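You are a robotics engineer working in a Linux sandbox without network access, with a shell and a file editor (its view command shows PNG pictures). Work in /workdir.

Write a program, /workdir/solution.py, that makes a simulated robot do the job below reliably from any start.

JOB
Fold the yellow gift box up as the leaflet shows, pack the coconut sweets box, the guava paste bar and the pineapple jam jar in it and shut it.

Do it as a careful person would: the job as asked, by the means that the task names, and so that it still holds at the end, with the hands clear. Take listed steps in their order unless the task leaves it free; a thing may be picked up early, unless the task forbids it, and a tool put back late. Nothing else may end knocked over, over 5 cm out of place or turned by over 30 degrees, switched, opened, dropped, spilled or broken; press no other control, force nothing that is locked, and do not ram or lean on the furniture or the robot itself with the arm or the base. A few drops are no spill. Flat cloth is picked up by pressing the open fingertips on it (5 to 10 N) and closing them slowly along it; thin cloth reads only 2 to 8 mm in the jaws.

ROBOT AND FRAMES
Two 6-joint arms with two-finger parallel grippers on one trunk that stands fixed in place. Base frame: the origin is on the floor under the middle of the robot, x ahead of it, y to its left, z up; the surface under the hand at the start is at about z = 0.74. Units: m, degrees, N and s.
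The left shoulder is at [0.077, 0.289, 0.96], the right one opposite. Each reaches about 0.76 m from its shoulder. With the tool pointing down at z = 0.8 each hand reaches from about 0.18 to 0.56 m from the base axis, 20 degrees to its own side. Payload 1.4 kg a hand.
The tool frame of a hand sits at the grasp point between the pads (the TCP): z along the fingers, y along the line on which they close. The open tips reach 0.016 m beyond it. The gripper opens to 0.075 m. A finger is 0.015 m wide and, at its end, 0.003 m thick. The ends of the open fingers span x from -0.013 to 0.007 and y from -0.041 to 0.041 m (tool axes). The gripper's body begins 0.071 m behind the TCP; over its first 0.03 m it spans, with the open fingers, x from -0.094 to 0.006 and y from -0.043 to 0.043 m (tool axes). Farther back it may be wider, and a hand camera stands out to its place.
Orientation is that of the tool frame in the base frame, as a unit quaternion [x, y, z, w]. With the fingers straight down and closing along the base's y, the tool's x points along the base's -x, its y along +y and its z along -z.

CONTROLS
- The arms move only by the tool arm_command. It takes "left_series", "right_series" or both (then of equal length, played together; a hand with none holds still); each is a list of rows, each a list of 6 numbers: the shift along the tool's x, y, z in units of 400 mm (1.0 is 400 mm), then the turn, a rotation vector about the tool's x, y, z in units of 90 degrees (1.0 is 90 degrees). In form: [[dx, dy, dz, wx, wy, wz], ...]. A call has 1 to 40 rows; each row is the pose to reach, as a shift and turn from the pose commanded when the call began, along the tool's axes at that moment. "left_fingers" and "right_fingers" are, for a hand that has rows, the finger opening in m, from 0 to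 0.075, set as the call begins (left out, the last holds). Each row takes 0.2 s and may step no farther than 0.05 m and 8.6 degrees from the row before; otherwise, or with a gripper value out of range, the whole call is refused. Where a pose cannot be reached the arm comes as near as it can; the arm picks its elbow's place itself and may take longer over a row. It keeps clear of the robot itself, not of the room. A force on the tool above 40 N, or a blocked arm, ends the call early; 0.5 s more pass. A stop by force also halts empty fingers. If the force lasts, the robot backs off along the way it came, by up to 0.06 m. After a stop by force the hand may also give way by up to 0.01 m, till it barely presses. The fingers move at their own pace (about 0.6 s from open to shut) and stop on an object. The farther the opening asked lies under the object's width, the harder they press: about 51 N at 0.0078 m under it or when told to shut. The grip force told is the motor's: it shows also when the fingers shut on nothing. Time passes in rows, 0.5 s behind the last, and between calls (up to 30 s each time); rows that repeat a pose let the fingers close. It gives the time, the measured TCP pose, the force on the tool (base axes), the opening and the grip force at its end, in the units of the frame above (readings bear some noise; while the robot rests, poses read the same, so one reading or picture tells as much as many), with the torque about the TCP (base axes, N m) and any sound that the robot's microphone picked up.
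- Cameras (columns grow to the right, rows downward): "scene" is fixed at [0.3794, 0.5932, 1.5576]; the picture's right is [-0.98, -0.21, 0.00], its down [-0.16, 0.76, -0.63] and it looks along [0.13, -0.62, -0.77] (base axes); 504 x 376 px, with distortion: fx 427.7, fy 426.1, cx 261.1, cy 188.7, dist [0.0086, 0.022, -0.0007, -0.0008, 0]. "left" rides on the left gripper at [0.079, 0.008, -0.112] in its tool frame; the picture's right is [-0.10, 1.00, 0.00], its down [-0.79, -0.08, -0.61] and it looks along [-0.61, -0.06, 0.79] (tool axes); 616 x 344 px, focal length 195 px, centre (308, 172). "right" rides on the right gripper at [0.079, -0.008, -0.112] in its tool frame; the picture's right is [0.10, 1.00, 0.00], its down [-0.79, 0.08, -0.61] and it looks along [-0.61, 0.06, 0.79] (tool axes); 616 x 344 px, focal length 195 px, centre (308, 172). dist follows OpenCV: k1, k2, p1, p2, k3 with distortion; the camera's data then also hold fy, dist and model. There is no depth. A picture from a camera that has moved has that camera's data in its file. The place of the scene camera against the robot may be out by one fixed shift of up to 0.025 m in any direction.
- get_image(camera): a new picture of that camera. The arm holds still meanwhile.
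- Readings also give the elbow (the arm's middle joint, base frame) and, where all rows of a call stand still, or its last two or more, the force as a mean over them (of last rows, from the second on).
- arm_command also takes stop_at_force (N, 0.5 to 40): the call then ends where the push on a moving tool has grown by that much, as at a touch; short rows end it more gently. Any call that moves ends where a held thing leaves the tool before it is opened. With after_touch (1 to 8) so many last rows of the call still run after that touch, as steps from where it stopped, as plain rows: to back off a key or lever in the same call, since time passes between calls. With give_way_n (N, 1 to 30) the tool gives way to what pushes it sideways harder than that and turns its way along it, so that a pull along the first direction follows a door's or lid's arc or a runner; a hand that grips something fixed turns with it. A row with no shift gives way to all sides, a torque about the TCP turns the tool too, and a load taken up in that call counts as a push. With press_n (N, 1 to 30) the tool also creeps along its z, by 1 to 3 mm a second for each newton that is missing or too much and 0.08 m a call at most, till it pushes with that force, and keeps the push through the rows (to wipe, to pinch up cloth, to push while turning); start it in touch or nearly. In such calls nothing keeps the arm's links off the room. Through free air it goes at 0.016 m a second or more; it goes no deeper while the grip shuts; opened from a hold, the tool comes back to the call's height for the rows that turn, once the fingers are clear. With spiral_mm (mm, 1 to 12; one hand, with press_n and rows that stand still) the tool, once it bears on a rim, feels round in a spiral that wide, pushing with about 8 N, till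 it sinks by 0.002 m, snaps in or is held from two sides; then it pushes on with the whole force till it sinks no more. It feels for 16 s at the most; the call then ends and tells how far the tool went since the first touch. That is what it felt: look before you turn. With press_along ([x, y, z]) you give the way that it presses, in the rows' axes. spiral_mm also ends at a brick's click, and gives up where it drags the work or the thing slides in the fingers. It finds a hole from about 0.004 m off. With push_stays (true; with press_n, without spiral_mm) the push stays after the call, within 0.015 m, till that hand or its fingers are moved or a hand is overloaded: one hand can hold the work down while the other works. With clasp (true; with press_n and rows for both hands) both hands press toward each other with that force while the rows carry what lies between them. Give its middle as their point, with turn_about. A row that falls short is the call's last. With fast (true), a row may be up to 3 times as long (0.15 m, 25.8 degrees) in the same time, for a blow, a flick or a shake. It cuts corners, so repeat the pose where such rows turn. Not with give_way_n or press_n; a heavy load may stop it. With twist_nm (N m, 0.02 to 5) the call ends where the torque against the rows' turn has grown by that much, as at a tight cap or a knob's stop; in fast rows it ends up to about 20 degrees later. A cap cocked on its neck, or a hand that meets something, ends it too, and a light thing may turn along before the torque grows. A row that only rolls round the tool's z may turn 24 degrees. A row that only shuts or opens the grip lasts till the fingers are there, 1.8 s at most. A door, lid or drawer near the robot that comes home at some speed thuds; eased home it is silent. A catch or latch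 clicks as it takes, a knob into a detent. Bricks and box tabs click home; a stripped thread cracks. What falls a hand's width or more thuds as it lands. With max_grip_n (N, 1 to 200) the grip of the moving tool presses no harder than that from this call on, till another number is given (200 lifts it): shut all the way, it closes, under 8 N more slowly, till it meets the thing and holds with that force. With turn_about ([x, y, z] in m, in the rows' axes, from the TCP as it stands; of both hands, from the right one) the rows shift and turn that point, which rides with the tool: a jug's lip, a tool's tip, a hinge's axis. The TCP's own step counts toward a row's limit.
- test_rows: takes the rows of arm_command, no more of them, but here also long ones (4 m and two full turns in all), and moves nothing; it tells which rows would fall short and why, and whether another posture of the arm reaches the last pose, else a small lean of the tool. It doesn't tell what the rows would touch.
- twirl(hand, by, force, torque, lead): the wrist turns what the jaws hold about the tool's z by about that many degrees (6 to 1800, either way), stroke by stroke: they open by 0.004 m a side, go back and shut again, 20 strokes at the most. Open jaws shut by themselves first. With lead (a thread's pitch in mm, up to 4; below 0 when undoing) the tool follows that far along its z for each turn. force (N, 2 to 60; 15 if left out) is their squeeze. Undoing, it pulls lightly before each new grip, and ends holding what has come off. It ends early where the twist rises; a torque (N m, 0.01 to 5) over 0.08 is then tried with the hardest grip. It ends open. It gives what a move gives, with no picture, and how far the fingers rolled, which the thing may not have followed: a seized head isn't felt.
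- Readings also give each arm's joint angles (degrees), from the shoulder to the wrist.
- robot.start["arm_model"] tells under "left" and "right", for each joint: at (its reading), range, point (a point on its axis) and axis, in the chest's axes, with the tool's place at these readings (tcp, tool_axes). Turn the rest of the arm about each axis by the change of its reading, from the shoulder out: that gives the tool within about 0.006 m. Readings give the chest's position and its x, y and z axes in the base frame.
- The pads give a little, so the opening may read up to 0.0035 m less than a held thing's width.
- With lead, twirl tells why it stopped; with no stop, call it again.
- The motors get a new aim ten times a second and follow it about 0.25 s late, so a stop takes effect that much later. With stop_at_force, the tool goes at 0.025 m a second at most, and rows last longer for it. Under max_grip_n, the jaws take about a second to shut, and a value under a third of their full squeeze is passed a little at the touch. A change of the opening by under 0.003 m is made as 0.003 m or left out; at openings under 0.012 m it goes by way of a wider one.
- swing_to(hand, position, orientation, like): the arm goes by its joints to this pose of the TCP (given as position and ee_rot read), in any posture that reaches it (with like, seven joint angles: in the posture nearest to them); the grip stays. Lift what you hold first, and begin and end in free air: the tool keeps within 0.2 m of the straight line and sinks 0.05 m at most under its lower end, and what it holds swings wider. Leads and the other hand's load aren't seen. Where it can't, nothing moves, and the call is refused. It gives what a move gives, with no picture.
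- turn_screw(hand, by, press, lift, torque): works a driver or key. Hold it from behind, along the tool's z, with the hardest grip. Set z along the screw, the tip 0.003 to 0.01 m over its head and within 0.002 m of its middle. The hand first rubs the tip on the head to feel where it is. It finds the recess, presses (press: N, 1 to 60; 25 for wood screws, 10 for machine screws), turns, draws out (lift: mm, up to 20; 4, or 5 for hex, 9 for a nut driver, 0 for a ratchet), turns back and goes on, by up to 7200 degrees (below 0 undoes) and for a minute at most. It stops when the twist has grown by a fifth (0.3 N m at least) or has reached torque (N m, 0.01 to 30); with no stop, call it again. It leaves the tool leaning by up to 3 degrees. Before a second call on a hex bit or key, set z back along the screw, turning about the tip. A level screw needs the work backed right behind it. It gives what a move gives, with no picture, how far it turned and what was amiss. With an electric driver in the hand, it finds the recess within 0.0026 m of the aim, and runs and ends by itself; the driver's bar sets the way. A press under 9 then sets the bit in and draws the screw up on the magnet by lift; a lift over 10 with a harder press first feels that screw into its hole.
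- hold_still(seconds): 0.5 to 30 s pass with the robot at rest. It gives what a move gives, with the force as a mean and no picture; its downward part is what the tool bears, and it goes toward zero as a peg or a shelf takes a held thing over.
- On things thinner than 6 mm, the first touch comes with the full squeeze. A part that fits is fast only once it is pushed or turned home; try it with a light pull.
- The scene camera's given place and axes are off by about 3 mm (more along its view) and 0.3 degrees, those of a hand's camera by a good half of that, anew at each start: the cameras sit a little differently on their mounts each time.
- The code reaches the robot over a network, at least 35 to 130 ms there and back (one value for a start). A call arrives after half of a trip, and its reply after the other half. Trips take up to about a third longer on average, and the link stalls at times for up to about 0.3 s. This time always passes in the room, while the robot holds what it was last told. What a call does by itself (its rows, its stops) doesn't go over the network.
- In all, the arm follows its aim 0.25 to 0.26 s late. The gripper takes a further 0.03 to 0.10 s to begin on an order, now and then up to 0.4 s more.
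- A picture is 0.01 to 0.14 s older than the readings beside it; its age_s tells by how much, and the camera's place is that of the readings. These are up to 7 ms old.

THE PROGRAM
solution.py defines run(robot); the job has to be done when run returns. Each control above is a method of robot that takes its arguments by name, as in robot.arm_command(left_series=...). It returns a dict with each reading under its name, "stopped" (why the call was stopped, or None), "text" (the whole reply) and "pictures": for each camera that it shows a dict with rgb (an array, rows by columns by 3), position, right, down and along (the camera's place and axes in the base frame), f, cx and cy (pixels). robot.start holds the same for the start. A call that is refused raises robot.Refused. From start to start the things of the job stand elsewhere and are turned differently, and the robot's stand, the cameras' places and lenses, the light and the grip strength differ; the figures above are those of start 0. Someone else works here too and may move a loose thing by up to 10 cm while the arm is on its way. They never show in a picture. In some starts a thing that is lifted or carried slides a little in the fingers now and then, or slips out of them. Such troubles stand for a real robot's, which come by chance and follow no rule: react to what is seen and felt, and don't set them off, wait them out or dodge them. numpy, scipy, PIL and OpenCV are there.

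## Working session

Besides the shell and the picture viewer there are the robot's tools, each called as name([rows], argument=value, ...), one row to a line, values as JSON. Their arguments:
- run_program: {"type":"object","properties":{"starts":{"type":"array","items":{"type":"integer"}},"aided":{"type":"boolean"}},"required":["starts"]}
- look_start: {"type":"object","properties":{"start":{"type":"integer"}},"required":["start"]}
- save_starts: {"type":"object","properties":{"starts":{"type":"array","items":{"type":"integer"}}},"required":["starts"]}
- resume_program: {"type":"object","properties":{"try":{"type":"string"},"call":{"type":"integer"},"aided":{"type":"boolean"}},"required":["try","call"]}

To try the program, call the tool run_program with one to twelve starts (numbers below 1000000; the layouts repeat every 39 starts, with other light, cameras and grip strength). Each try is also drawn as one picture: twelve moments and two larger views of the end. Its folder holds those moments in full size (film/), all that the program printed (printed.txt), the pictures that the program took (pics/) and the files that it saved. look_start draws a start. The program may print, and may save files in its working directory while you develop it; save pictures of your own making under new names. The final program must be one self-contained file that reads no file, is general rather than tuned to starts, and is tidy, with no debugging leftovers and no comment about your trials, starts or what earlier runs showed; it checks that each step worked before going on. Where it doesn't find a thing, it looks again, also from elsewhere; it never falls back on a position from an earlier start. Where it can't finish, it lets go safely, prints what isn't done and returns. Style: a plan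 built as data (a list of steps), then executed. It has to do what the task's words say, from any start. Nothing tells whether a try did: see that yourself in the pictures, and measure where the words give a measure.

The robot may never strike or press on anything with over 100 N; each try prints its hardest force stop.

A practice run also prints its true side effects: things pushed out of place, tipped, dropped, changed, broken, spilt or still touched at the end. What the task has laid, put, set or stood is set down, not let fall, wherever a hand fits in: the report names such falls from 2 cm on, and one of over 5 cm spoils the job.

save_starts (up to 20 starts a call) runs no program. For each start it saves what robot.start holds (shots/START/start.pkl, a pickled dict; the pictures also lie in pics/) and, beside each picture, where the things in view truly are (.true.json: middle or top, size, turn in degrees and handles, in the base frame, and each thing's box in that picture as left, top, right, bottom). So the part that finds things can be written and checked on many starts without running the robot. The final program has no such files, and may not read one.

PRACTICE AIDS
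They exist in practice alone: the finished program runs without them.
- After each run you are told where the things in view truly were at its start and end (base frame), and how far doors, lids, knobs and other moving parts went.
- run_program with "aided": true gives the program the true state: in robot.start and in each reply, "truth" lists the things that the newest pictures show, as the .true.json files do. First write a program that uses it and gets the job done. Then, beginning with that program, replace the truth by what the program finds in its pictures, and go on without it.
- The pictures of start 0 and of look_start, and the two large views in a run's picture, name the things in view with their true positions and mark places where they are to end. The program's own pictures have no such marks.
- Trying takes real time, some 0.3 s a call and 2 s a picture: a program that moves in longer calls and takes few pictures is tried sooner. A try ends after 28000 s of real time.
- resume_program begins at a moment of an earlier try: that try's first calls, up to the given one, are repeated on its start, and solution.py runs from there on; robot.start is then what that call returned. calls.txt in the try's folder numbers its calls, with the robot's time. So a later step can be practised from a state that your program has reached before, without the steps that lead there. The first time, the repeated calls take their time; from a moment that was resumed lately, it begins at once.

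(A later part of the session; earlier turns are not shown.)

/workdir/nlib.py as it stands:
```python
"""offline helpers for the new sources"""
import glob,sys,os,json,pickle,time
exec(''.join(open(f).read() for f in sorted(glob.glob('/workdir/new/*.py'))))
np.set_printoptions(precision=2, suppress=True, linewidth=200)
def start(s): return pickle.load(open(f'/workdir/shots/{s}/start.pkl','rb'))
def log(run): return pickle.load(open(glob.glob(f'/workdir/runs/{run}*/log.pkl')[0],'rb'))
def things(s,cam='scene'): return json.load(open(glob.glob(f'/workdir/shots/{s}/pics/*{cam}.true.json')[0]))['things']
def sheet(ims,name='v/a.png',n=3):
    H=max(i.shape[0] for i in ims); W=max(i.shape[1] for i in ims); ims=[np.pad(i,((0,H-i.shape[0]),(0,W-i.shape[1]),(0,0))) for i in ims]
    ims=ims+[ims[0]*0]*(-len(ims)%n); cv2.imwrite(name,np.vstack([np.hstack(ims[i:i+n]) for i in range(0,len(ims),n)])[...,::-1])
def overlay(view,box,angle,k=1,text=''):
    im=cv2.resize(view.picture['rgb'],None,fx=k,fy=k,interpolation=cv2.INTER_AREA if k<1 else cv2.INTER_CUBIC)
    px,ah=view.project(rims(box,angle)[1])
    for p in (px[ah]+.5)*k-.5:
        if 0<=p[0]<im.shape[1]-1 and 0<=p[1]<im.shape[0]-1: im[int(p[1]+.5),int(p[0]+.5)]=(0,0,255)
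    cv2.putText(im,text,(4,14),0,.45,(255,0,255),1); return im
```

```bash
cd /workdir && cat src/f_steps.py
```

```text
# ---------------------------------------------------------------- steps

SIDES = {"L": 1, "R": -1}
WORKER = {"L": "left", "R": "right"}
OTHER = {"left": "right", "right": "left"}
SIGN = {"left": 1, "right": -1}
NO_PUSH = (0, 0, 0)
BACK_PLACE = place(378, 255, -90)
PARK = {"left": tool((330, 330, 930), 15, -20), "right": tool((330, -230, 930), 15, 20)}


class Job:
    def __init__(self, robot):
        self.rig = Rig(robot)
        self.box = None
        self.angle = {}
        self.grip = {}

    def move(self, hand, path=None, opening=None, push=None, **options):
        if opening is not None:
            options["fingers"] = {hand: opening / 1000}
        if push is not None:
            options["push"] = {hand: push}
        return self.rig.move(**{hand: path}, **options)

    def crease(self, name):
        return self.box @ hinge(name, self.angle)

    def wait(self, seconds):
        self.rig.take(self.rig.robot.hold_still(seconds=seconds))

    def at_front(self, hand, angle=None, out=22, box=None):
        """Pose of the hand that holds the front wall."""
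        if isinstance(self.grip[hand], np.ndarray):
            return (self.box if box is None else box) @ self.grip[hand]
        angle = self.angle["front"] if angle is None else angle
        return (self.box if box is None else box) @ hinge("front") @ jaws(angle, out, *self.grip[hand])


def hold_tray(job, hand, goal):
    s = SIGN[hand]
    job.grip[hand] = hinge("front") @ jaws(89, 31, -s * 58, s * -30, -s)
    T = job.at_front(hand)
    job.move(hand, [lift(25) @ T @ pose((0, 0, -.06)), T @ pose((0, 0, -.04))], opening=22, hold=2)
    job.move(hand, T, step=.012, hold=1)
    job.move(hand, opening=0, hold=4, max_grip_n=40)
    job.note("pinch", hand)
    carry(job, hand, goal)
    job.move(hand, job.at_front(hand), push=(0, 0, -8), hold=1)


def take_front(job, hand, v, lean, camera):
    job.grip[hand] = (-v, lean, camera)
    T = job.at_front(hand)
    job.move(hand, [lift(25) @ T @ pose((0, 0, -.06)), T @ pose((0, 0, -.045))], opening=30, hold=1)
    job.move(hand, T, step=.012, hold=1)
    job.move(hand, opening=0, hold=4, max_grip_n=40)
    job.note("pinch", hand)


def leave_front(job, hand):
    job.move(hand, job.at_front(hand), push=NO_PUSH, hold=1)
    job.move(hand, opening=22, hold=2)
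    T = job.at_front(hand)
    job.move(hand, [T @ pose((0, 0, -.045)), lift(25) @ T @ pose((0, 0, -.06))], step=.015)
    del job.grip[hand]


def carry(job, hand, goal):
    job.move(hand, [job.at_front(hand, box=between(job.box, goal, s)) for s in (.25, .5, .75, 1)], push=NO_PUSH, hold=1)
    job.box = goal


def park(job, hand):
    job.move(hand, PARK[hand], push=NO_PUSH, step=.04, turn=8)


def fold_back(job):
    carry(job, "left", BACK_PLACE)
    a = job.angle["front"]
    W = lambda p, lean=55: job.crease("back") @ poke(p, lean, 180, -90)
    job.rig.move(left=lift(42) @ job.at_front("left", a - 19), right=W((230, 0, 70)), fingers={"right": 0})
    job.move("right", W((218, 0, 14)), hold=1)
    job.move("right", W((190, 0, 6)), step=.012, hold=1)
    job.move("left", job.at_front("left", a - 6), step=.01)
    leave_front(job, "left")
    D = lambda z, lean=40: job.box @ poke((-20, 0, z), lean, 0, -90)
    job.move("left", D(85), opening=0)
    job.move("left", D(25), hold=1)
    job.move("left", D(3), step=.008)
    job.move("left", [D(3)] * 2, push=(0, 0, -12))
    job.look("right")
    edge = [polar(200, t) + (-16, 0, -19) for t in (15, 30)]
    job.move("right", [W(p) for p in edge + [polar(175, 45), polar(173, 60)]] + [W(polar(171, t), 65) for t in (75, 90, 100)], step=.02, hold=2)
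    job.move("right", [W(polar(173, t), 65) for t in (85, 70, 55)] + [W(polar(190, 40), 65), W(polar(170, 22), 72), W(polar(68, 38, 0, 10), 70)], step=.02)
    def bend(t, force):
        job.move("right", W(polar(68, t, 0, 3), np.clip(190 - t, 56, 70)), push=job.crease("back")[:3, :3] @ polar(0, t, 0, -force), step=.008)
    for t in (60, 80, 100, 120, 138):
        bend(t, min(2.3, t / 45))
    job.note("135", *HANDS)
    job.move("left", D(3), push=NO_PUSH)
    away = D(3) @ pose((0, 0, -.065))
    job.move("left", [away, job.box @ poke((-120, 0, 62), 33, 0, -90), job.box @ poke((-175, 0, 75), 18, 0, -90)], step=.015)
    job.note("left gone", "right")
    force, last = 2.5, polar(68, 158, 0, 3)
    for _ in range(6):
        tip = apply(inv(job.crease("back")) @ job.rig.arm["right"].pose(), TIP) * 1000
        if tip[2] < last[2] + 2:
            break
        height = max(tip[2] - 14, last[2])
        run = np.sqrt(68 ** 2 - height ** 2) - np.sqrt(68 ** 2 - tip[2] ** 2)
        job.move("right", W((tip[0] - .7 * run, 0, height), 52), push=(0, 0, -force), step=.006, hold=1)
        job.note(force, "right")
        force += .6
    job.wait(15)
    job.note("dwelt", "right")
    tip = apply(inv(job.crease("back")) @ job.rig.arm["right"].pose(), TIP) * 1000
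    job.box = job.box @ pose(((tip - last)[0] / 1000, 0, 0))
    job.move("right", [W(polar(68, t, 0, 8), 60) for t in (140, 120, 100, 70)], push=NO_PUSH, step=.025)
    job.angle["back"] = 88
    job.move("right", [W((70, 0, 70), 60), W((130, 0, 130), 45)])
    job.look("left")


def bend_front(job, hand, angle, force=1):
    start, job.angle["front"] = job.angle["front"], angle
    job.move(hand, [job.at_front(hand, a) for a in np.linspace(start, angle, 5)[1:]], push=(0, 0, -force), hold=1)


def hold_for(job, hand, goal):
    """Take the front wall near its end on the hand's own side, and bring the box to a place."""
    s = SIGN[hand]
    take_front(job, hand, s * 58, s * -30, -s)
    bend_front(job, hand, 88)
    carry(job, hand, goal)
    job.move(hand, job.at_front(hand), push=(0, 0, -3), hold=1)


def turn_back(job):
    take_front(job, "left", -20, 0, 1)
    park(job, "right")
    bend_front(job, "left", 118, 2)
    job.note("bent", "left")
    job.wait(20)
    bend_front(job, "left", 80)
    carry(job, "left", place(440, 190, -12))


def let_go(job, hand):
    bend_front(job, hand, 70, 0)
    leave_front(job, hand)
    park(job, hand)
    job.look("scene")


def fold_ear(job, name):
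    """Sweep an ear round with the fingertips, far enough that it stays square."""
    side, end = name[-1], 1 if name[0] == "b" else -1
    hand, s = WORKER[side], SIDES[side]
    wall = hinge(PANELS[name][0]) @ pose(R=rot("y", -job.angle[PANELS[name][0]]))
    first, last = ((53, 78, 135), (52, 55, 105)) if end > 0 else ((44, 95, 100), (42, 105, 100))
    def at(t, r=36, off=4., height=22):
        c, n = cs(t)
        point = np.array([height, end * s * (95 + r * c + off * n), r * n - off * c])
        lean, heading, camera = (np.interp(t, (30, 130), pair) for pair in zip(first, last))
        return job.box @ poke(apply(wall, point / 1000) * 1000, lean, -s * heading, s * camera)
    job.move(hand, [lift(70) @ at(0, 85, 28), at(0, 75, 28, 32)], opening=0, hold=1)
    job.move(hand, [at(0, 40, 28), at(0, 39, 10)] + [at(t) for t in range(10, 161, 15)], step=.012, hold=1)
    job.note("bent", *HANDS)
    job.wait(5)
    job.move(hand, [at(t) for t in (140, 120, 100, 80)] + [at(80, 36, 25), lift(50) @ at(80, 36, 50)], step=.015)
    job.note("rest")


def at_side(job, side, point, out, opening=0, u=-15, front=24):
    """Hand pose at a side wall: the inner fingertip at a point (mm outward of the crease, and up), leaning outward."""
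    s = SIDES[side]
    R = rot("x", -s * out) @ rot("y", -front)
    return job.box @ aim((u, s * (98.2 + point[0]), point[1]), R @ (0, 0, -1), R @ (-1, 0, 0), (0, -s * opening / 2, 16))


def inner_face(outer, rolled, r=30, off=1.5):
    """Point on the inner half of a side wall, as the outer half rises and the inner one rolls over."""
    way = lambda a: np.array(cs(a))
    return (0, 1.4) + 51.1 * way(outer) + 6.9 * way(outer + rolled / 2) + r * way(outer + rolled) + off * way(outer + rolled - 90)


def nudge(job, side):
    hand, s = WORKER[side], SIDES[side]
    at = lambda u, v=108, z=110: job.box @ poke((u, s * v, z), 50, -s * 80, s * 130)
    job.move(hand, [at(40, 175), at(105, 160), at(105)], opening=0, hold=1)
    job.move(hand, at(45), step=.012, hold=1)
    job.move(hand, [at(85), at(90, 175)], step=.012)


def raise_side(job, side):
    hand, s = WORKER[side], SIDES[side]
    holder = OTHER[hand]
    at = lambda point, opening=0: at_side(job, side, point, 45, opening)
    edge = job.box @ pose((0, -s * .2, 0))
    raised = lift(6) @ edge @ pose(R=rot("x", s * 7)) @ inv(edge) @ job.box
    job.rig.move(**{holder: job.at_front(holder, job.rest - 10, box=raised), hand: at((135, 70))}, fingers={hand: 0}, push={holder: NO_PUSH})
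    job.move(hand, at((125, 12)), hold=1)
    job.note("lifted", *HANDS)
    job.move(hand, at((92, 6)), step=.012, hold=1)
    job.move(holder, job.at_front(holder), step=.01, push=(0, 0, -3), hold=1)
    job.move(hand, [at(108 * np.array(cs(a)) - (15, 18)) for a in (20, 35)] + [at(inner_face(45, 12, off=3.5)), at(inner_face(60, 12, 24, 3.5))], step=.015)
    job.look(hand)


def roll_side(job, side):
    hand, s = WORKER[side], SIDES[side]
    for outer, rolled, opening, force in ((75, 10, 12, 1.5), (90, 15, 24, 2), (90, 40, 36, 2.5), (90, 65, 46, 3)):
        c, n = cs(outer + rolled - 90)
        job.move(hand, at_side(job, side, inner_face(outer, rolled, 24, 2), 45, opening), opening=opening, step=.012,
                 push=job.box[:3, :3] @ (0, -s * force * c, -force * n))
    for rolled, r, low, force in ((90, 24, 22, 4), (110, 25, 20, 5), (125, 27, 17, 6), (140, 29, 15, 6), (155, 32, 14, 7)):
        tip = inner_face(90, rolled, r)
        span = np.array([2.5, low]) - tip
        out = min(45, np.degrees(np.arctan2(-span[1], span[0])))
        job.move(hand, at_side(job, side, tip, out, norm(span)), opening=norm(span), push=(0, 0, -force), step=.008, max_grip_n=25, hold=1)
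        job.note(rolled, hand)
    T = at_side(job, side, (-3.5, 16), 0)
    job.move(hand, T, push=(0, 0, -8), hold=1)
    job.move(hand, opening=0, hold=5, max_grip_n=40)
    job.note("shut", *HANDS)
    job.grip[hand] = inv(job.box) @ T


def take_side(job, side, u=-15, front=24, z=22):
    hand = WORKER[side]
    T = at_side(job, side, (-3.5, z), 0, u=u, front=front)
    job.move(hand, [lift(70) @ T @ pose((0, 0, -.04)), lift(32) @ T @ pose((0, 0, -.01))], opening=30, hold=1)
    job.move(hand, T, step=.012, hold=1)
    job.move(hand, opening=0, hold=4, max_grip_n=40)
    job.grip[hand] = inv(job.box) @ T


def leave_side(job, side):
    hand = WORKER[side]
    job.move(hand, job.at_front(hand), push=NO_PUSH, hold=1)
    job.move(hand, opening=28, hold=2)
    job.move(hand, lift(20) @ job.at_front(hand) @ pose((0, 0, -.06)), step=.015)
    del job.grip[hand]


def fold_tuck(job, hand="right", v=28, slant=28, most=172, first=15):
    s = SIGN[hand]
    def at(angle, tilt=None, gap=0, r=34):
        return job.crease("tuck") @ jaws(angle, r, s * v, s * slant, s, tilt=tilt) @ pose((0, -s * (gap + 3 * bool(gap)) / 2000, 0))
    back = job.box[:3, 0]
    job.move(hand, job.at_front(hand), push=NO_PUSH, hold=1)
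    job.move(hand, opening=30, hold=1)
    del job.grip[hand]
    job.angle["lid"] = 3
    job.move(hand, at(5, first), step=.012, hold=1)
    job.move(hand, opening=0, hold=4, max_grip_n=40)
    job.note("pinch", hand)
    job.move(hand, [at(a) for a in (20, 40)], push=back * 1.8, hold=1)
    job.note("40", hand)
    job.move(hand, [at(a) for a in (60, 75, 88)], push=back * 2.2, hold=2)
    job.note("bent", hand)
    job.wait(15)
    job.move(hand, [at(a) for a in (70, 55)], push=NO_PUSH, hold=1)
    job.move(hand, opening=26, hold=2)
    job.move(hand, at(55, r=75), step=.015)
    job.angle["tuck"] = 54
    job.note("rest")


def at_lid(job, hand, v=48, slant=20, depth=-8):
    s = SIGN[hand]
    return hinge("tuck", job.angle) @ jaws(0, depth, s * v, s * slant, s)


def over_lid(job, hand):
    s = SIGN[hand]
    at = lambda out, tilt, up=0: job.crease("tuck") @ jaws(0, out, s * 48, s * 20, s, up, tilt)
    return [at(25, 8, -4), at(62, 18, -6), at(70, 25, 30)]


def hold_lid(job, hand, goal):
    job.angle["lid"] = 10
    job.grip[hand] = at_lid(job, hand)
    T = job.at_front(hand)
    job.move(hand, over_lid(job, hand)[::-1], opening=66, hold=2)
    job.move(hand, T, step=.015, hold=1)
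    job.move(hand, opening=0, hold=4, max_grip_n=50)
    job.note("pinch", hand)
    carry(job, hand, goal)
    job.move(hand, job.at_front(hand), push=job.crease("tuck")[:3, 0] * -8, hold=1)


def leave_lid(job, hand):
    T = job.at_front(hand)
    job.move(hand, T, push=NO_PUSH, hold=1)
    job.move(hand, opening=66, hold=2)
    job.move(hand, over_lid(job, hand), step=.015)
    del job.grip[hand]


def fold_wing(job, side, first=(60, 85, 100), last=(62, 55, 70), most=155):
    hand, s = WORKER[side], SIDES[side]
    lid = job.crease("lid") @ pose(R=rot("y", -job.angle["lid"]))
    def at(t, r=30, off=4., height=62):
        c, n = cs(t)
        point = np.array([height, s * (87.3 + r * c + off * n), r * n - off * c])
        lean, heading, camera = (np.interp(t, (30, 130), pair) for pair in zip(first, last))
        return job.box @ poke(apply(inv(job.box) @ lid, point / 1000) * 1000, lean, -s * heading, s * camera)
    job.move(hand, [lift(30) @ at(0, 90, 0), at(0, 75, 28)], opening=0, hold=1)
    job.move(hand, [at(0, 32, 28), at(0, 31, 10)], step=.012, hold=1)
    for part in np.array_split(np.linspace(10, most, 12), 4):
        c, n = cs(part[-1])
        job.move(hand, [at(t) for t in part], step=.012, push=lid[:3, :3] @ (0, -s * n, c) * (1.5 + part[-1] / 80))
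        job.note(int(part[-1]), *HANDS)
    job.wait(5)
    job.move(hand, [at(t) for t in (135, 115, 95, 75)] + [at(75, 30, 25), lift(30) @ at(75, 30, 60)], step=.015, push=NO_PUSH)
    job.note("rest")


def way(angle):
    return np.array([cs(angle)[0], 0, cs(angle)[1]])


def at_corner(job, hand, lid, tuck, wider=0, lean=None, on_lid=26, on_tuck=29, off=0, v=10, held=-1):
    """Hand pose and opening with one fingertip on the tuck flap and the other on the lid, at given angles of these."""
    s = SIGN[hand]
    corner = np.array([57.5, s * v, 53.4]) + 108.5 * way(90 + lid)
    near = corner + on_tuck * way(90 + lid + tuck) + (1.4 + off) * way(lid + tuck)
    far = corner - on_lid * way(90 + lid) + 1.4 * way(lid)
    span = far - near
    opening = norm(span) + wider
    lean = np.degrees(np.arctan2(span[2], span[0])) if lean is None else lean
    fingers = rot(way(lean), -s * np.interp(lean, (-24, 30), (job.slant, 0))) @ way(lean - 90)
    return job.box @ aim(near if held < 0 else far, fingers, (0, s, 0), (0, held * s * opening / 2, 16)), opening


def moment(angle, rest):
    """What a crease's spring takes to be bent to an angle (N mm)."""
    return min((3.7 if rest > 20 else 8) * (angle - rest) + 20, 130 + .5 * angle)


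def close_lid(job, hand):
    at = lambda *a, **k: at_corner(job, hand, *a, **k)
    start, rest = job.angle["lid"], job.angle["tuck"]
    turn = job.box[:3, :3]
    wide = lambda lid, tuck, lean=-24, **k: at(lid, tuck, 44 - at(lid, tuck)[1], lean, **k)[0]
    job.move(hand, [wide(start, rest, -5, off=40), wide(start, rest, off=12)], opening=44, hold=1)
    job.note("over", hand)
    for lid, tuck in ((start, rest), (start + 3, 70), (start + 5, 88), (start + 5, 103)):
        arm = 29 * way(90 + lid + tuck)
        levers = np.array([arm, arm + 108.5 * way(90 + lid)])
        u, z = np.linalg.solve(np.c_[-levers[:, 2], levers[:, 0]], [moment(tuck, rest), moment(lid, start)])
        job.move(hand, wide(lid, tuck), step=.008, hold=1, push=turn @ (u, 0, z))
        job.note('%d %d %.1f %.1f' % (lid, tuck, u, z), hand)
    job.mark("pressed")


def shut(job, hand, start=6):
    at = lambda *a, **k: at_corner(job, hand, *a, **k)
    turn = job.box[:3, :3]
    for lid, tuck, along in ((14, 112, 7), (14, 126, 8), (14, 140, 8), (30, 140, 4.5), (45, 140, 3), (60, 140, 2), (72, 140, 1.5)):
        T, opening = at(lid, tuck)
        job.move(hand, T, opening=opening, step=.008, hold=1, push=turn @ (-along * way(90 + lid) - (lid > 14) * moment(lid, start) / 130 * way(lid)), max_grip_n=30)
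        job.note((int(lid), tuck, round(opening)), hand)
    job.mark("entered")


def across(job, hand, near, far, v=10):
    """Hand pose and opening with the fingertips at two places (mm toward the lid's hinge, and up)."""
    span = np.subtract(far, near)
    lean = np.degrees(np.arctan2(span[1], span[0]))
    return job.box @ aim((far[0], SIGN[hand] * v, far[1]), way(lean - 90), (0, SIGN[hand], 0), (0, SIGN[hand] * norm(span) / 2, 16)), norm(span)


def finish(job, hand):
    on_lid = lambda lid: ((57.5, 0, 53.4) + 82.5 * way(90 + lid) + 1.4 * way(lid))[::2]
    for near, lid, force in (((-40, 58), 75, 2), ((-50, 60), 75, 2.2), ((-62, 63), 76, 2.4), ((-75, 66), 77, 2.6), ((-79, 62), 84, 3.5), ((-80, 56), 91, 5), ((-80, 56), 91, 9)):
        T, opening = across(job, hand, near, on_lid(lid))
        job.move(hand, T, opening=opening, step=.006, hold=1, push=(0, 0, -force))
        job.note((lid, force), hand)
    job.wait(5)
    job.move(hand, lift(70) @ T, push=NO_PUSH)
    job.note("left", hand)


GOODS = {"coconut sweets box": dict(width=42, height=30, depth=13, v=51, grip=5),
         "guava paste bar": dict(width=36, height=24, depth=13, v=-51, grip=5),
         "pineapple jam jar": dict(width=43, height=39, depth=18, v=-1.5, grip=10)}
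PACK_LEAN = 32


def pack(job, name):
    good, hand = GOODS[name], "right"
    arm = job.rig.arm[hand]
    held = lambda item, tilt=0: item @ pose((0, 0, (good["height"] - good["depth"]) / 1000)) @ pose(R=rot("x", tilt)) @ poke((1, 0, 0), PACK_LEAN, 0, 180)
    item = job.find(name)
    options = [held(item @ pose(R=rot("z", turn)), tilt * np.sign(item[0, 1]) * cs(turn)[0]) for tilt in range(0, 25, 4) for turn in (180, 0)]
    for T in options:
        solved = [arm.solve(lift(z) @ T, arm.q0) for z in (0, 90)]
        if all(ok and np.degrees(q[2]) > 22 and np.all(np.abs(q - arm.limits.mean(1)) < np.diff(arm.limits)[:, 0] / 2 - .1) for q, ok in solved):
            break
    print(name, np.round(T[:3, 2], 2))
    job.move(hand, [lift(90) @ T, lift(45) @ T], opening=72, hold=1)
    job.move(hand, T, step=.012, hold=1)
    job.move(hand, opening=0, hold=8, max_grip_n=good["grip"])
    job.note("grip", hand)
    S = held(job.box @ pose((-.003, good["v"] / 1000, CARD)))
    job.move(hand, [lift(90) @ T, pose(job.box[:3, :3] @ (-.03, 0, .1)) @ S, lift(60) @ S], hold=2)
    job.note("over", hand)
    job.move(hand, S, step=.01, hold=2)
    job.note("down", hand)
    job.move(hand, opening=good["width"] + 6, hold=2)
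    job.move(hand, [lift(30) @ S, pose(job.box[:3, :3] @ (-.03, 0, .08)) @ S], step=.015)


def press_side(job, side):
    hand = WORKER[side]
    at = lambda z: job.box @ poke((-12, SIDES[side] * 94, z), 30, 60 * -SIDES[side], 150 * SIDES[side])
    job.move(hand, at(80), opening=0, hold=2)
    job.move(hand, at(54), step=.008, hold=1)
    for force in (6, 12):
        job.move(hand, [at(52)] * 2, push=(0, 0, -force), hold=1)
        job.note(force, hand)
    job.move(hand, at(85), push=NO_PUSH)
```

```bash
cd /workdir && cat src/z_dev.py; cat t mk pr; cat dry.py; cat v1.py
```

```text
# ---- development aids
import pickle, time
np.set_printoptions(precision=4, suppress=True, linewidth=200)
DOWN = np.diag([-1., 1, -1])
def diff(A,B): return np.round(np.r_[(A[:3,3]-B[:3,3])*1000, np.degrees(rotvec(A[:3,:3]@B[:3,:3].T))],1)
class Spy:
    def __init__(s,robot): s.robot=robot; s.start=robot.start; s.Refused=robot.Refused; s.log=[]; s.n=0; s.last=robot.start; s.rig=None; s.marks={}
    def __getattr__(s,name):
        def call(**kw):
            r=getattr(s.robot,name)(**kw); s.n+=1
            if r.get('truth') is not None: s.last=r
            e=dict(n=s.n,name=name,r={k:v for k,v in r.items() if k!='text'},kw={k:v for k,v in kw.items() if not k.endswith('series')})
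            if s.rig: e['arm']={h:dict(command=a.command,goal=a.goal,errors=a.errors.copy(),way=a.way,q=a.q) for h,a in s.rig.arm.items()}
            s.log.append(e)
            extra=[l for l in r['text'].split('\n') if not l.startswith(('t:','left_','right_','chest','left joints','right joints','taken','stops so far','hardest press','stopped in'))]
            if extra or r['stopped']: print('  !',s.n,(r['stopped'] or '')[:90],[e[-110:] for e in extra])
            if 'out of reach' in r['text'] and name!='test_rows': raise RuntimeError('reach')
            return r
        return call
    def things(s): return {t['name'].replace('yellow gift box ','').replace('yellow gift box','box'):t for t in s.last.get('truth') or []}
    def angles(s,tag=''):
        T=s.things(); b=T.get('box',{})
        print(s.n,tag,b.get('centre'),b.get('yaw'),b.get('tilt'),' '.join(''.join(w[0] for w in k.split())+'=%.0f'%t['now'] for k,t in sorted(T.items()) if abs(t.get('now',0))>1.5))
    def mark(s,name,state):
        s.marks[name]=(s.n,pickle.dumps(state)); print('MARK',name,s.n)
    def save(s): pickle.dump(s.log,open('log.pkl','wb')); pickle.dump(s.marks,open('marks.pkl','wb'))
def true_box(things):
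    T={t['name']:t for t in things}; b=T['yellow gift box']
    known={'front wall':(-56.5,0),'back wall':(56.5,0),'left outer wall':(0,98.2),'right outer wall':(0,-98.2)}
    flat={'left inner wall':(0,156.2),'right inner wall':(0,-156.2),'left wall top':(0,149.3),'right wall top':(0,-149.3),'left front ear':(-82.7,95),'right front ear':(-82.7,-95),'left back ear':(82.7,95),'right back ear':(82.7,-95)}
    P=[(0,0)];Q=[b['centre'][:2]]
    for n,p in {**known,**flat}.items():
        t=T.get('yellow gift box '+n)
        if t and t['pivot'][2]<0.743 and (n in known or abs(t['now'])<1): P.append(p);Q.append(t['pivot'][:2])
    P=np.array(P)@[1,1j]/1000;Q=np.array(Q)@[1,1j]
    a=np.angle(np.sum((Q-Q.mean())*np.conj(P-P.mean()))) if len(P)>6 else np.radians(b['yaw']+90); t=Q.mean()-P.mean()*np.exp(1j*a)
    return on_table(t.real,t.imag,a)
def freeze(rig,**kw):
    return dict(arm={h:dict(a.__dict__) for h,a in rig.arm.items()},rig={k:v for k,v in rig.__dict__.items() if k not in('robot','reply','arm')},**kw)
def thaw(spy,run,name):
    n,blob=pickle.load(open(f'/workdir/runs/{run}/marks.pkl','rb'))[name]; S=pickle.loads(blob)
    rig=Rig.__new__(Rig); rig.robot=spy; rig.reply=spy.start; rig.__dict__.update(S['rig']); rig.arm={}
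    for h,d in S['arm'].items(): rig.arm[h]=Arm.__new__(Arm); rig.arm[h].push=np.zeros(3); rig.arm[h].__dict__.update(d)
    if 'left_position' in spy.start: rig.take(spy.start)
    spy.n=n; spy.rig=rig
    return rig,S
class Lab:
    def __init__(s,robot,run,name):
        s.spy=Spy(robot); s.rig,s.S=thaw(s.spy,run,name); s.B=s.S['B']
    def see(s,tag='',cam='scene',expect=None):
        if type(s.spy.robot).__name__=='Mock':
            if expect is not None: s.B=expect
            return s.B
        s.rig.picture(cam); s.spy.angles(tag)
        try: s.B=true_box(s.spy.last['truth'])
        except KeyError: print('no box')
        return s.B
    def tip(s,h,B=None): return (apply(inv(s.B if B is None else B)@s.rig.arm[h].pose(),TIP)*1000).round().astype(int).tolist()
    def err(s,h): a=s.rig.arm[h]; return (inv(s.B)[:3,:3]@(apply(a.pose(),TIP)-apply(a.goal,TIP))*1000).round().astype(int).tolist()
    def rep(s,tag='',*hands): s.spy.angles(str(tag)+''.join(' %s%s e%s w%.0f'%(h[0],s.tip(h),s.err(h),s.rig.arm[h].width*1000) for h in hands).replace(', ',','))
    def now(s,name,default=0): return default if type(s.spy.robot).__name__=='Mock' else s.spy.things().get(name,{}).get('now',default)
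    def mark(s,name,**kw): s.spy.mark(name,freeze(s.rig,B=s.B,**kw))
    def wait(s,t): s.rig.take(s.spy.hold_still(seconds=t))
Z0=(0,0,0)

NAMES={'front':'front wall','back':'back wall','lid':'lid','tuck':'tuck flap'}
for _s,_w in (('L','left'),('R','right')): NAMES.update({'fear'+_s:_w+' front ear','bear'+_s:_w+' back ear','outer'+_s:_w+' outer wall','top'+_s:_w+' wall top','inner'+_s:_w+' inner wall','wing'+_s:_w+' lid wing'})
class Dev(Job):
    def __init__(s,robot,run,name):
        s.spy=Spy(robot); s.rig,S=thaw(s.spy,run,name); s.mock=type(robot).__name__=='Mock'
        s.box=S.get('B'); s.angle={}; s.grip={}; s.__dict__.update(S.get('job',{}))
    def true(s):
        T=s.spy.things(); return {k:T[v]['now'] for k,v in NAMES.items() if v in T}
    def look(s,cam):
        if s.mock: return
        s.rig.picture(cam); s.note('look '+cam)
        try: s.box=true_box(s.spy.last['truth']); s.angle.update({k:v for k,v in s.true().items() if k in s.angle and not(k=='front' and s.grip)})
        except KeyError: print('no box')
    def note(s,tag='',*hands):
        if s.mock: return
        t=str(tag)
        for h in hands:
            a=s.rig.arm[h]; p=apply(inv(s.box)@a.pose(),TIP)*1000; e=p-apply(inv(s.box)@a.goal,TIP)*1000
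            t+=' %s(%d,%d,%d)e(%d,%d,%d)w%.0f'%(h[0],*p.round(),*e.round(),a.width*1000)
        try:
            B=true_box(s.spy.last['truth']); d=diff(B,s.box); b=s.spy.things()['box']; t+=' box%+d,%+d,%+d'%(d[0],d[1],d[5])+(' z%d t%d'%(b['centre'][2]*1000-741,b['tilt']) if b['tilt'] or b['centre'][2]>.742 else '')
        except KeyError: pass
        print(s.spy.n,t,' '.join('%s=%.0f'%kv for kv in s.true().items() if abs(kv[1])>1.5))
    def find(s,name):
        if s.mock: t=[t for t in __import__('json').load(open(__import__('glob').glob('/workdir/shots/7/pics/*scene*.true.json')[0]))['things'] if t['name']==name][0]
        else:
            if name not in s.spy.things(): s.rig.picture('scene')
            if name not in s.spy.things(): s.rig.picture('right')
            t=s.spy.things()[name]
        return pose((*t['centre'][:2],.75),rot('z',t['yaw']))
    def mark(s,name): s.spy.mark(name,freeze(s.rig,job={k:v for k,v in s.__dict__.items() if k not in('spy','rig','mock')}))
    def do(s,f,*a):
        f(s,*a); s.mark('_'.join([f.__name__]+[x for x in a if isinstance(x,str)]))
    def __enter__(s): return s
    def __exit__(s,*a): s.spy.save()
#!/bin/bash
# ./t eN.py [G] : build, dry-run from the Dev(...) mark named in the file
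cd /workdir; ./mk $1 >/dev/null
python3 - "$@" <<'P'
import re,sys,pickle,subprocess
run,name=re.search(r"Dev\(robot,'([^']+)','([^']+)'",open(sys.argv[1]).read()).groups()
n=pickle.load(open(f'runs/{run}/marks.pkl','rb'))[name][0]
print('resume',run,n,flush=True); subprocess.run(['python3','dry.py',run,str(n)]+sys.argv[2:])
P
#!/bin/bash
cd /workdir; cat src/*.py "$@" > solution.py; python3 -m py_compile solution.py; date
#!/bin/bash
# last run's printed, without the wall angles
d=$(ls -d /workdir/runs/${1:-}* | tail -1); sed -E 's/ (front|fear.|bear.|outer.|top.|inner.)=-?[0-9]+//g' $d/printed.txt | head -${2:-100}
"""dry run of solution.py against a kinematic mock: python3 dry.py RUN CALL | START"""
import sys,runpy,copy
from chk import *
class Mock:
    class Refused(Exception): pass
    def __init__(s,st):
        s.start=st; s.base=start(7) if 'arm_model' not in st else st; s.arm={h:Arm(s.base,h) for h in HANDS}; s.r=dict(st); s.r.setdefault('text','')
        for a in s.arm.values(): a.read(st)
        s.cmd={h:a.chain(a.q)[0] for h,a in s.arm.items()}
    def arm_command(s,**kw):
        for h,a in s.arm.items():
            if h+'_series' in kw:
                for row in kw[h+'_series']:
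                    T=s.cmd[h]@pose(np.array(row[:3])*.4,spin(np.array(row[3:])*np.pi/2)); q,ok=a.solve(T,a.q)
                    if ok: a.q=q
                s.cmd[h]=T; T=a.chain(a.q)[0]
                s.r[h+'_position']=T[:3,3].tolist(); s.r[h+'_ee_rot']=Rotation.from_matrix(T[:3,:3]).as_quat().tolist(); s.r[h+'_joint angles']=np.degrees(np.insert(a.q,2,0)).tolist()
            if h+'_fingers' in kw: s.r[h+'_gripper_width']=kw[h+'_fingers']
        s.n=getattr(s,'n',0)+1; P={h:arm_parts(h,a.q,s.r[h+'_gripper_width']) for h,a in s.arm.items()}
        d=dist(P['left'],P['right'],far=.012)
        if d[1]: print('call',s.n,'arms',round(d[0]*1000),d[1:],file=sys.stderr)
        for h in HANDS:
            V=np.concatenate([apply(U,p.V) for p,U in P[h]]); x=V[V[:,2]<.88,0].min(initial=1)
            if V[:,1].min()<-.47: print('call',s.n,h,'wall',round(V[:,1].min(),3),file=sys.stderr)
            d=dist(P[h],GOODS,far=.005)
            if d[1] and 'G' in sys.argv: print('call',s.n,h,'goods',round(d[0]*1000),d[1:],file=sys.stderr)
            if x<.175: print('call',s.n,h,'body',round(x,3),file=sys.stderr)
        s.r['stopped']=None; s.r['text']=''; return dict(s.r)
    def swing_to(s,**k): return dict(s.r,stopped=None,text='')
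    def hold_still(s,seconds): return dict(s.r)
    def get_image(s,camera): return dict(s.r,pictures={camera:s.base['pictures'][camera]},text='',stopped=None)
if __name__=='__main__':
    st=[e for e in log(sys.argv[1]) if e['n']<=int(sys.argv[2]) and 'left_position' in e['r']][-1]['r']
    os.makedirs('/tmp/dry',exist_ok=True); os.chdir('/tmp/dry')
    import io,contextlib
    try:
        with contextlib.redirect_stdout(io.StringIO()): runpy.run_path('/workdir/solution.py')['run'](Mock(st))
        print('dry ok')
    except Exception as e:
        import traceback; tb=traceback.extract_tb(e.__traceback__)
        print('FAIL',repr(e)[:200]); [print('   ',f.lineno,f.name,f.line[:150]) for f in tb if f.filename.endswith('solution.py') and f.name not in('move','motor_path')]
from nlib import *
t0=time.time(); E=[]
for s in range(39):
    S=start(s); B=true_box(things(s)); c=S['pictures']['scene']; v=View(c,camera_pose(c),(2,.2))
    A={n:0 for n in PANELS}; X=search_box([v],place(450,105,0),A); X,_,ok,n=fit_box([v],X,A)
    # camera from the true box
    w=View(c,camera_pose(c),(20,.4)); w.T=B@inv(X)@v.T; fit_box([w],B,A,doubt=(.01,.01))
    # table edge
    xs=np.arange(.25,.37,.001); ys=np.arange(.36,.5,.004); P=np.stack(np.meshgrid(xs,ys,[.74]),-1)[:,:,0]; px=w.project(P)[0]
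    g=sample(w.rgb.mean(-1),px); g=np.median(np.abs(g[:,3:]-g[:,:-3]),0)
    print(s,(planar(X)-planar(B)).round(1),ok,n,'edge %.3f'%(xs[g.argmax()]+.0015),round(g.max()),end=' | ' if s%2==0 else '\n')
print(time.time()-t0)
```

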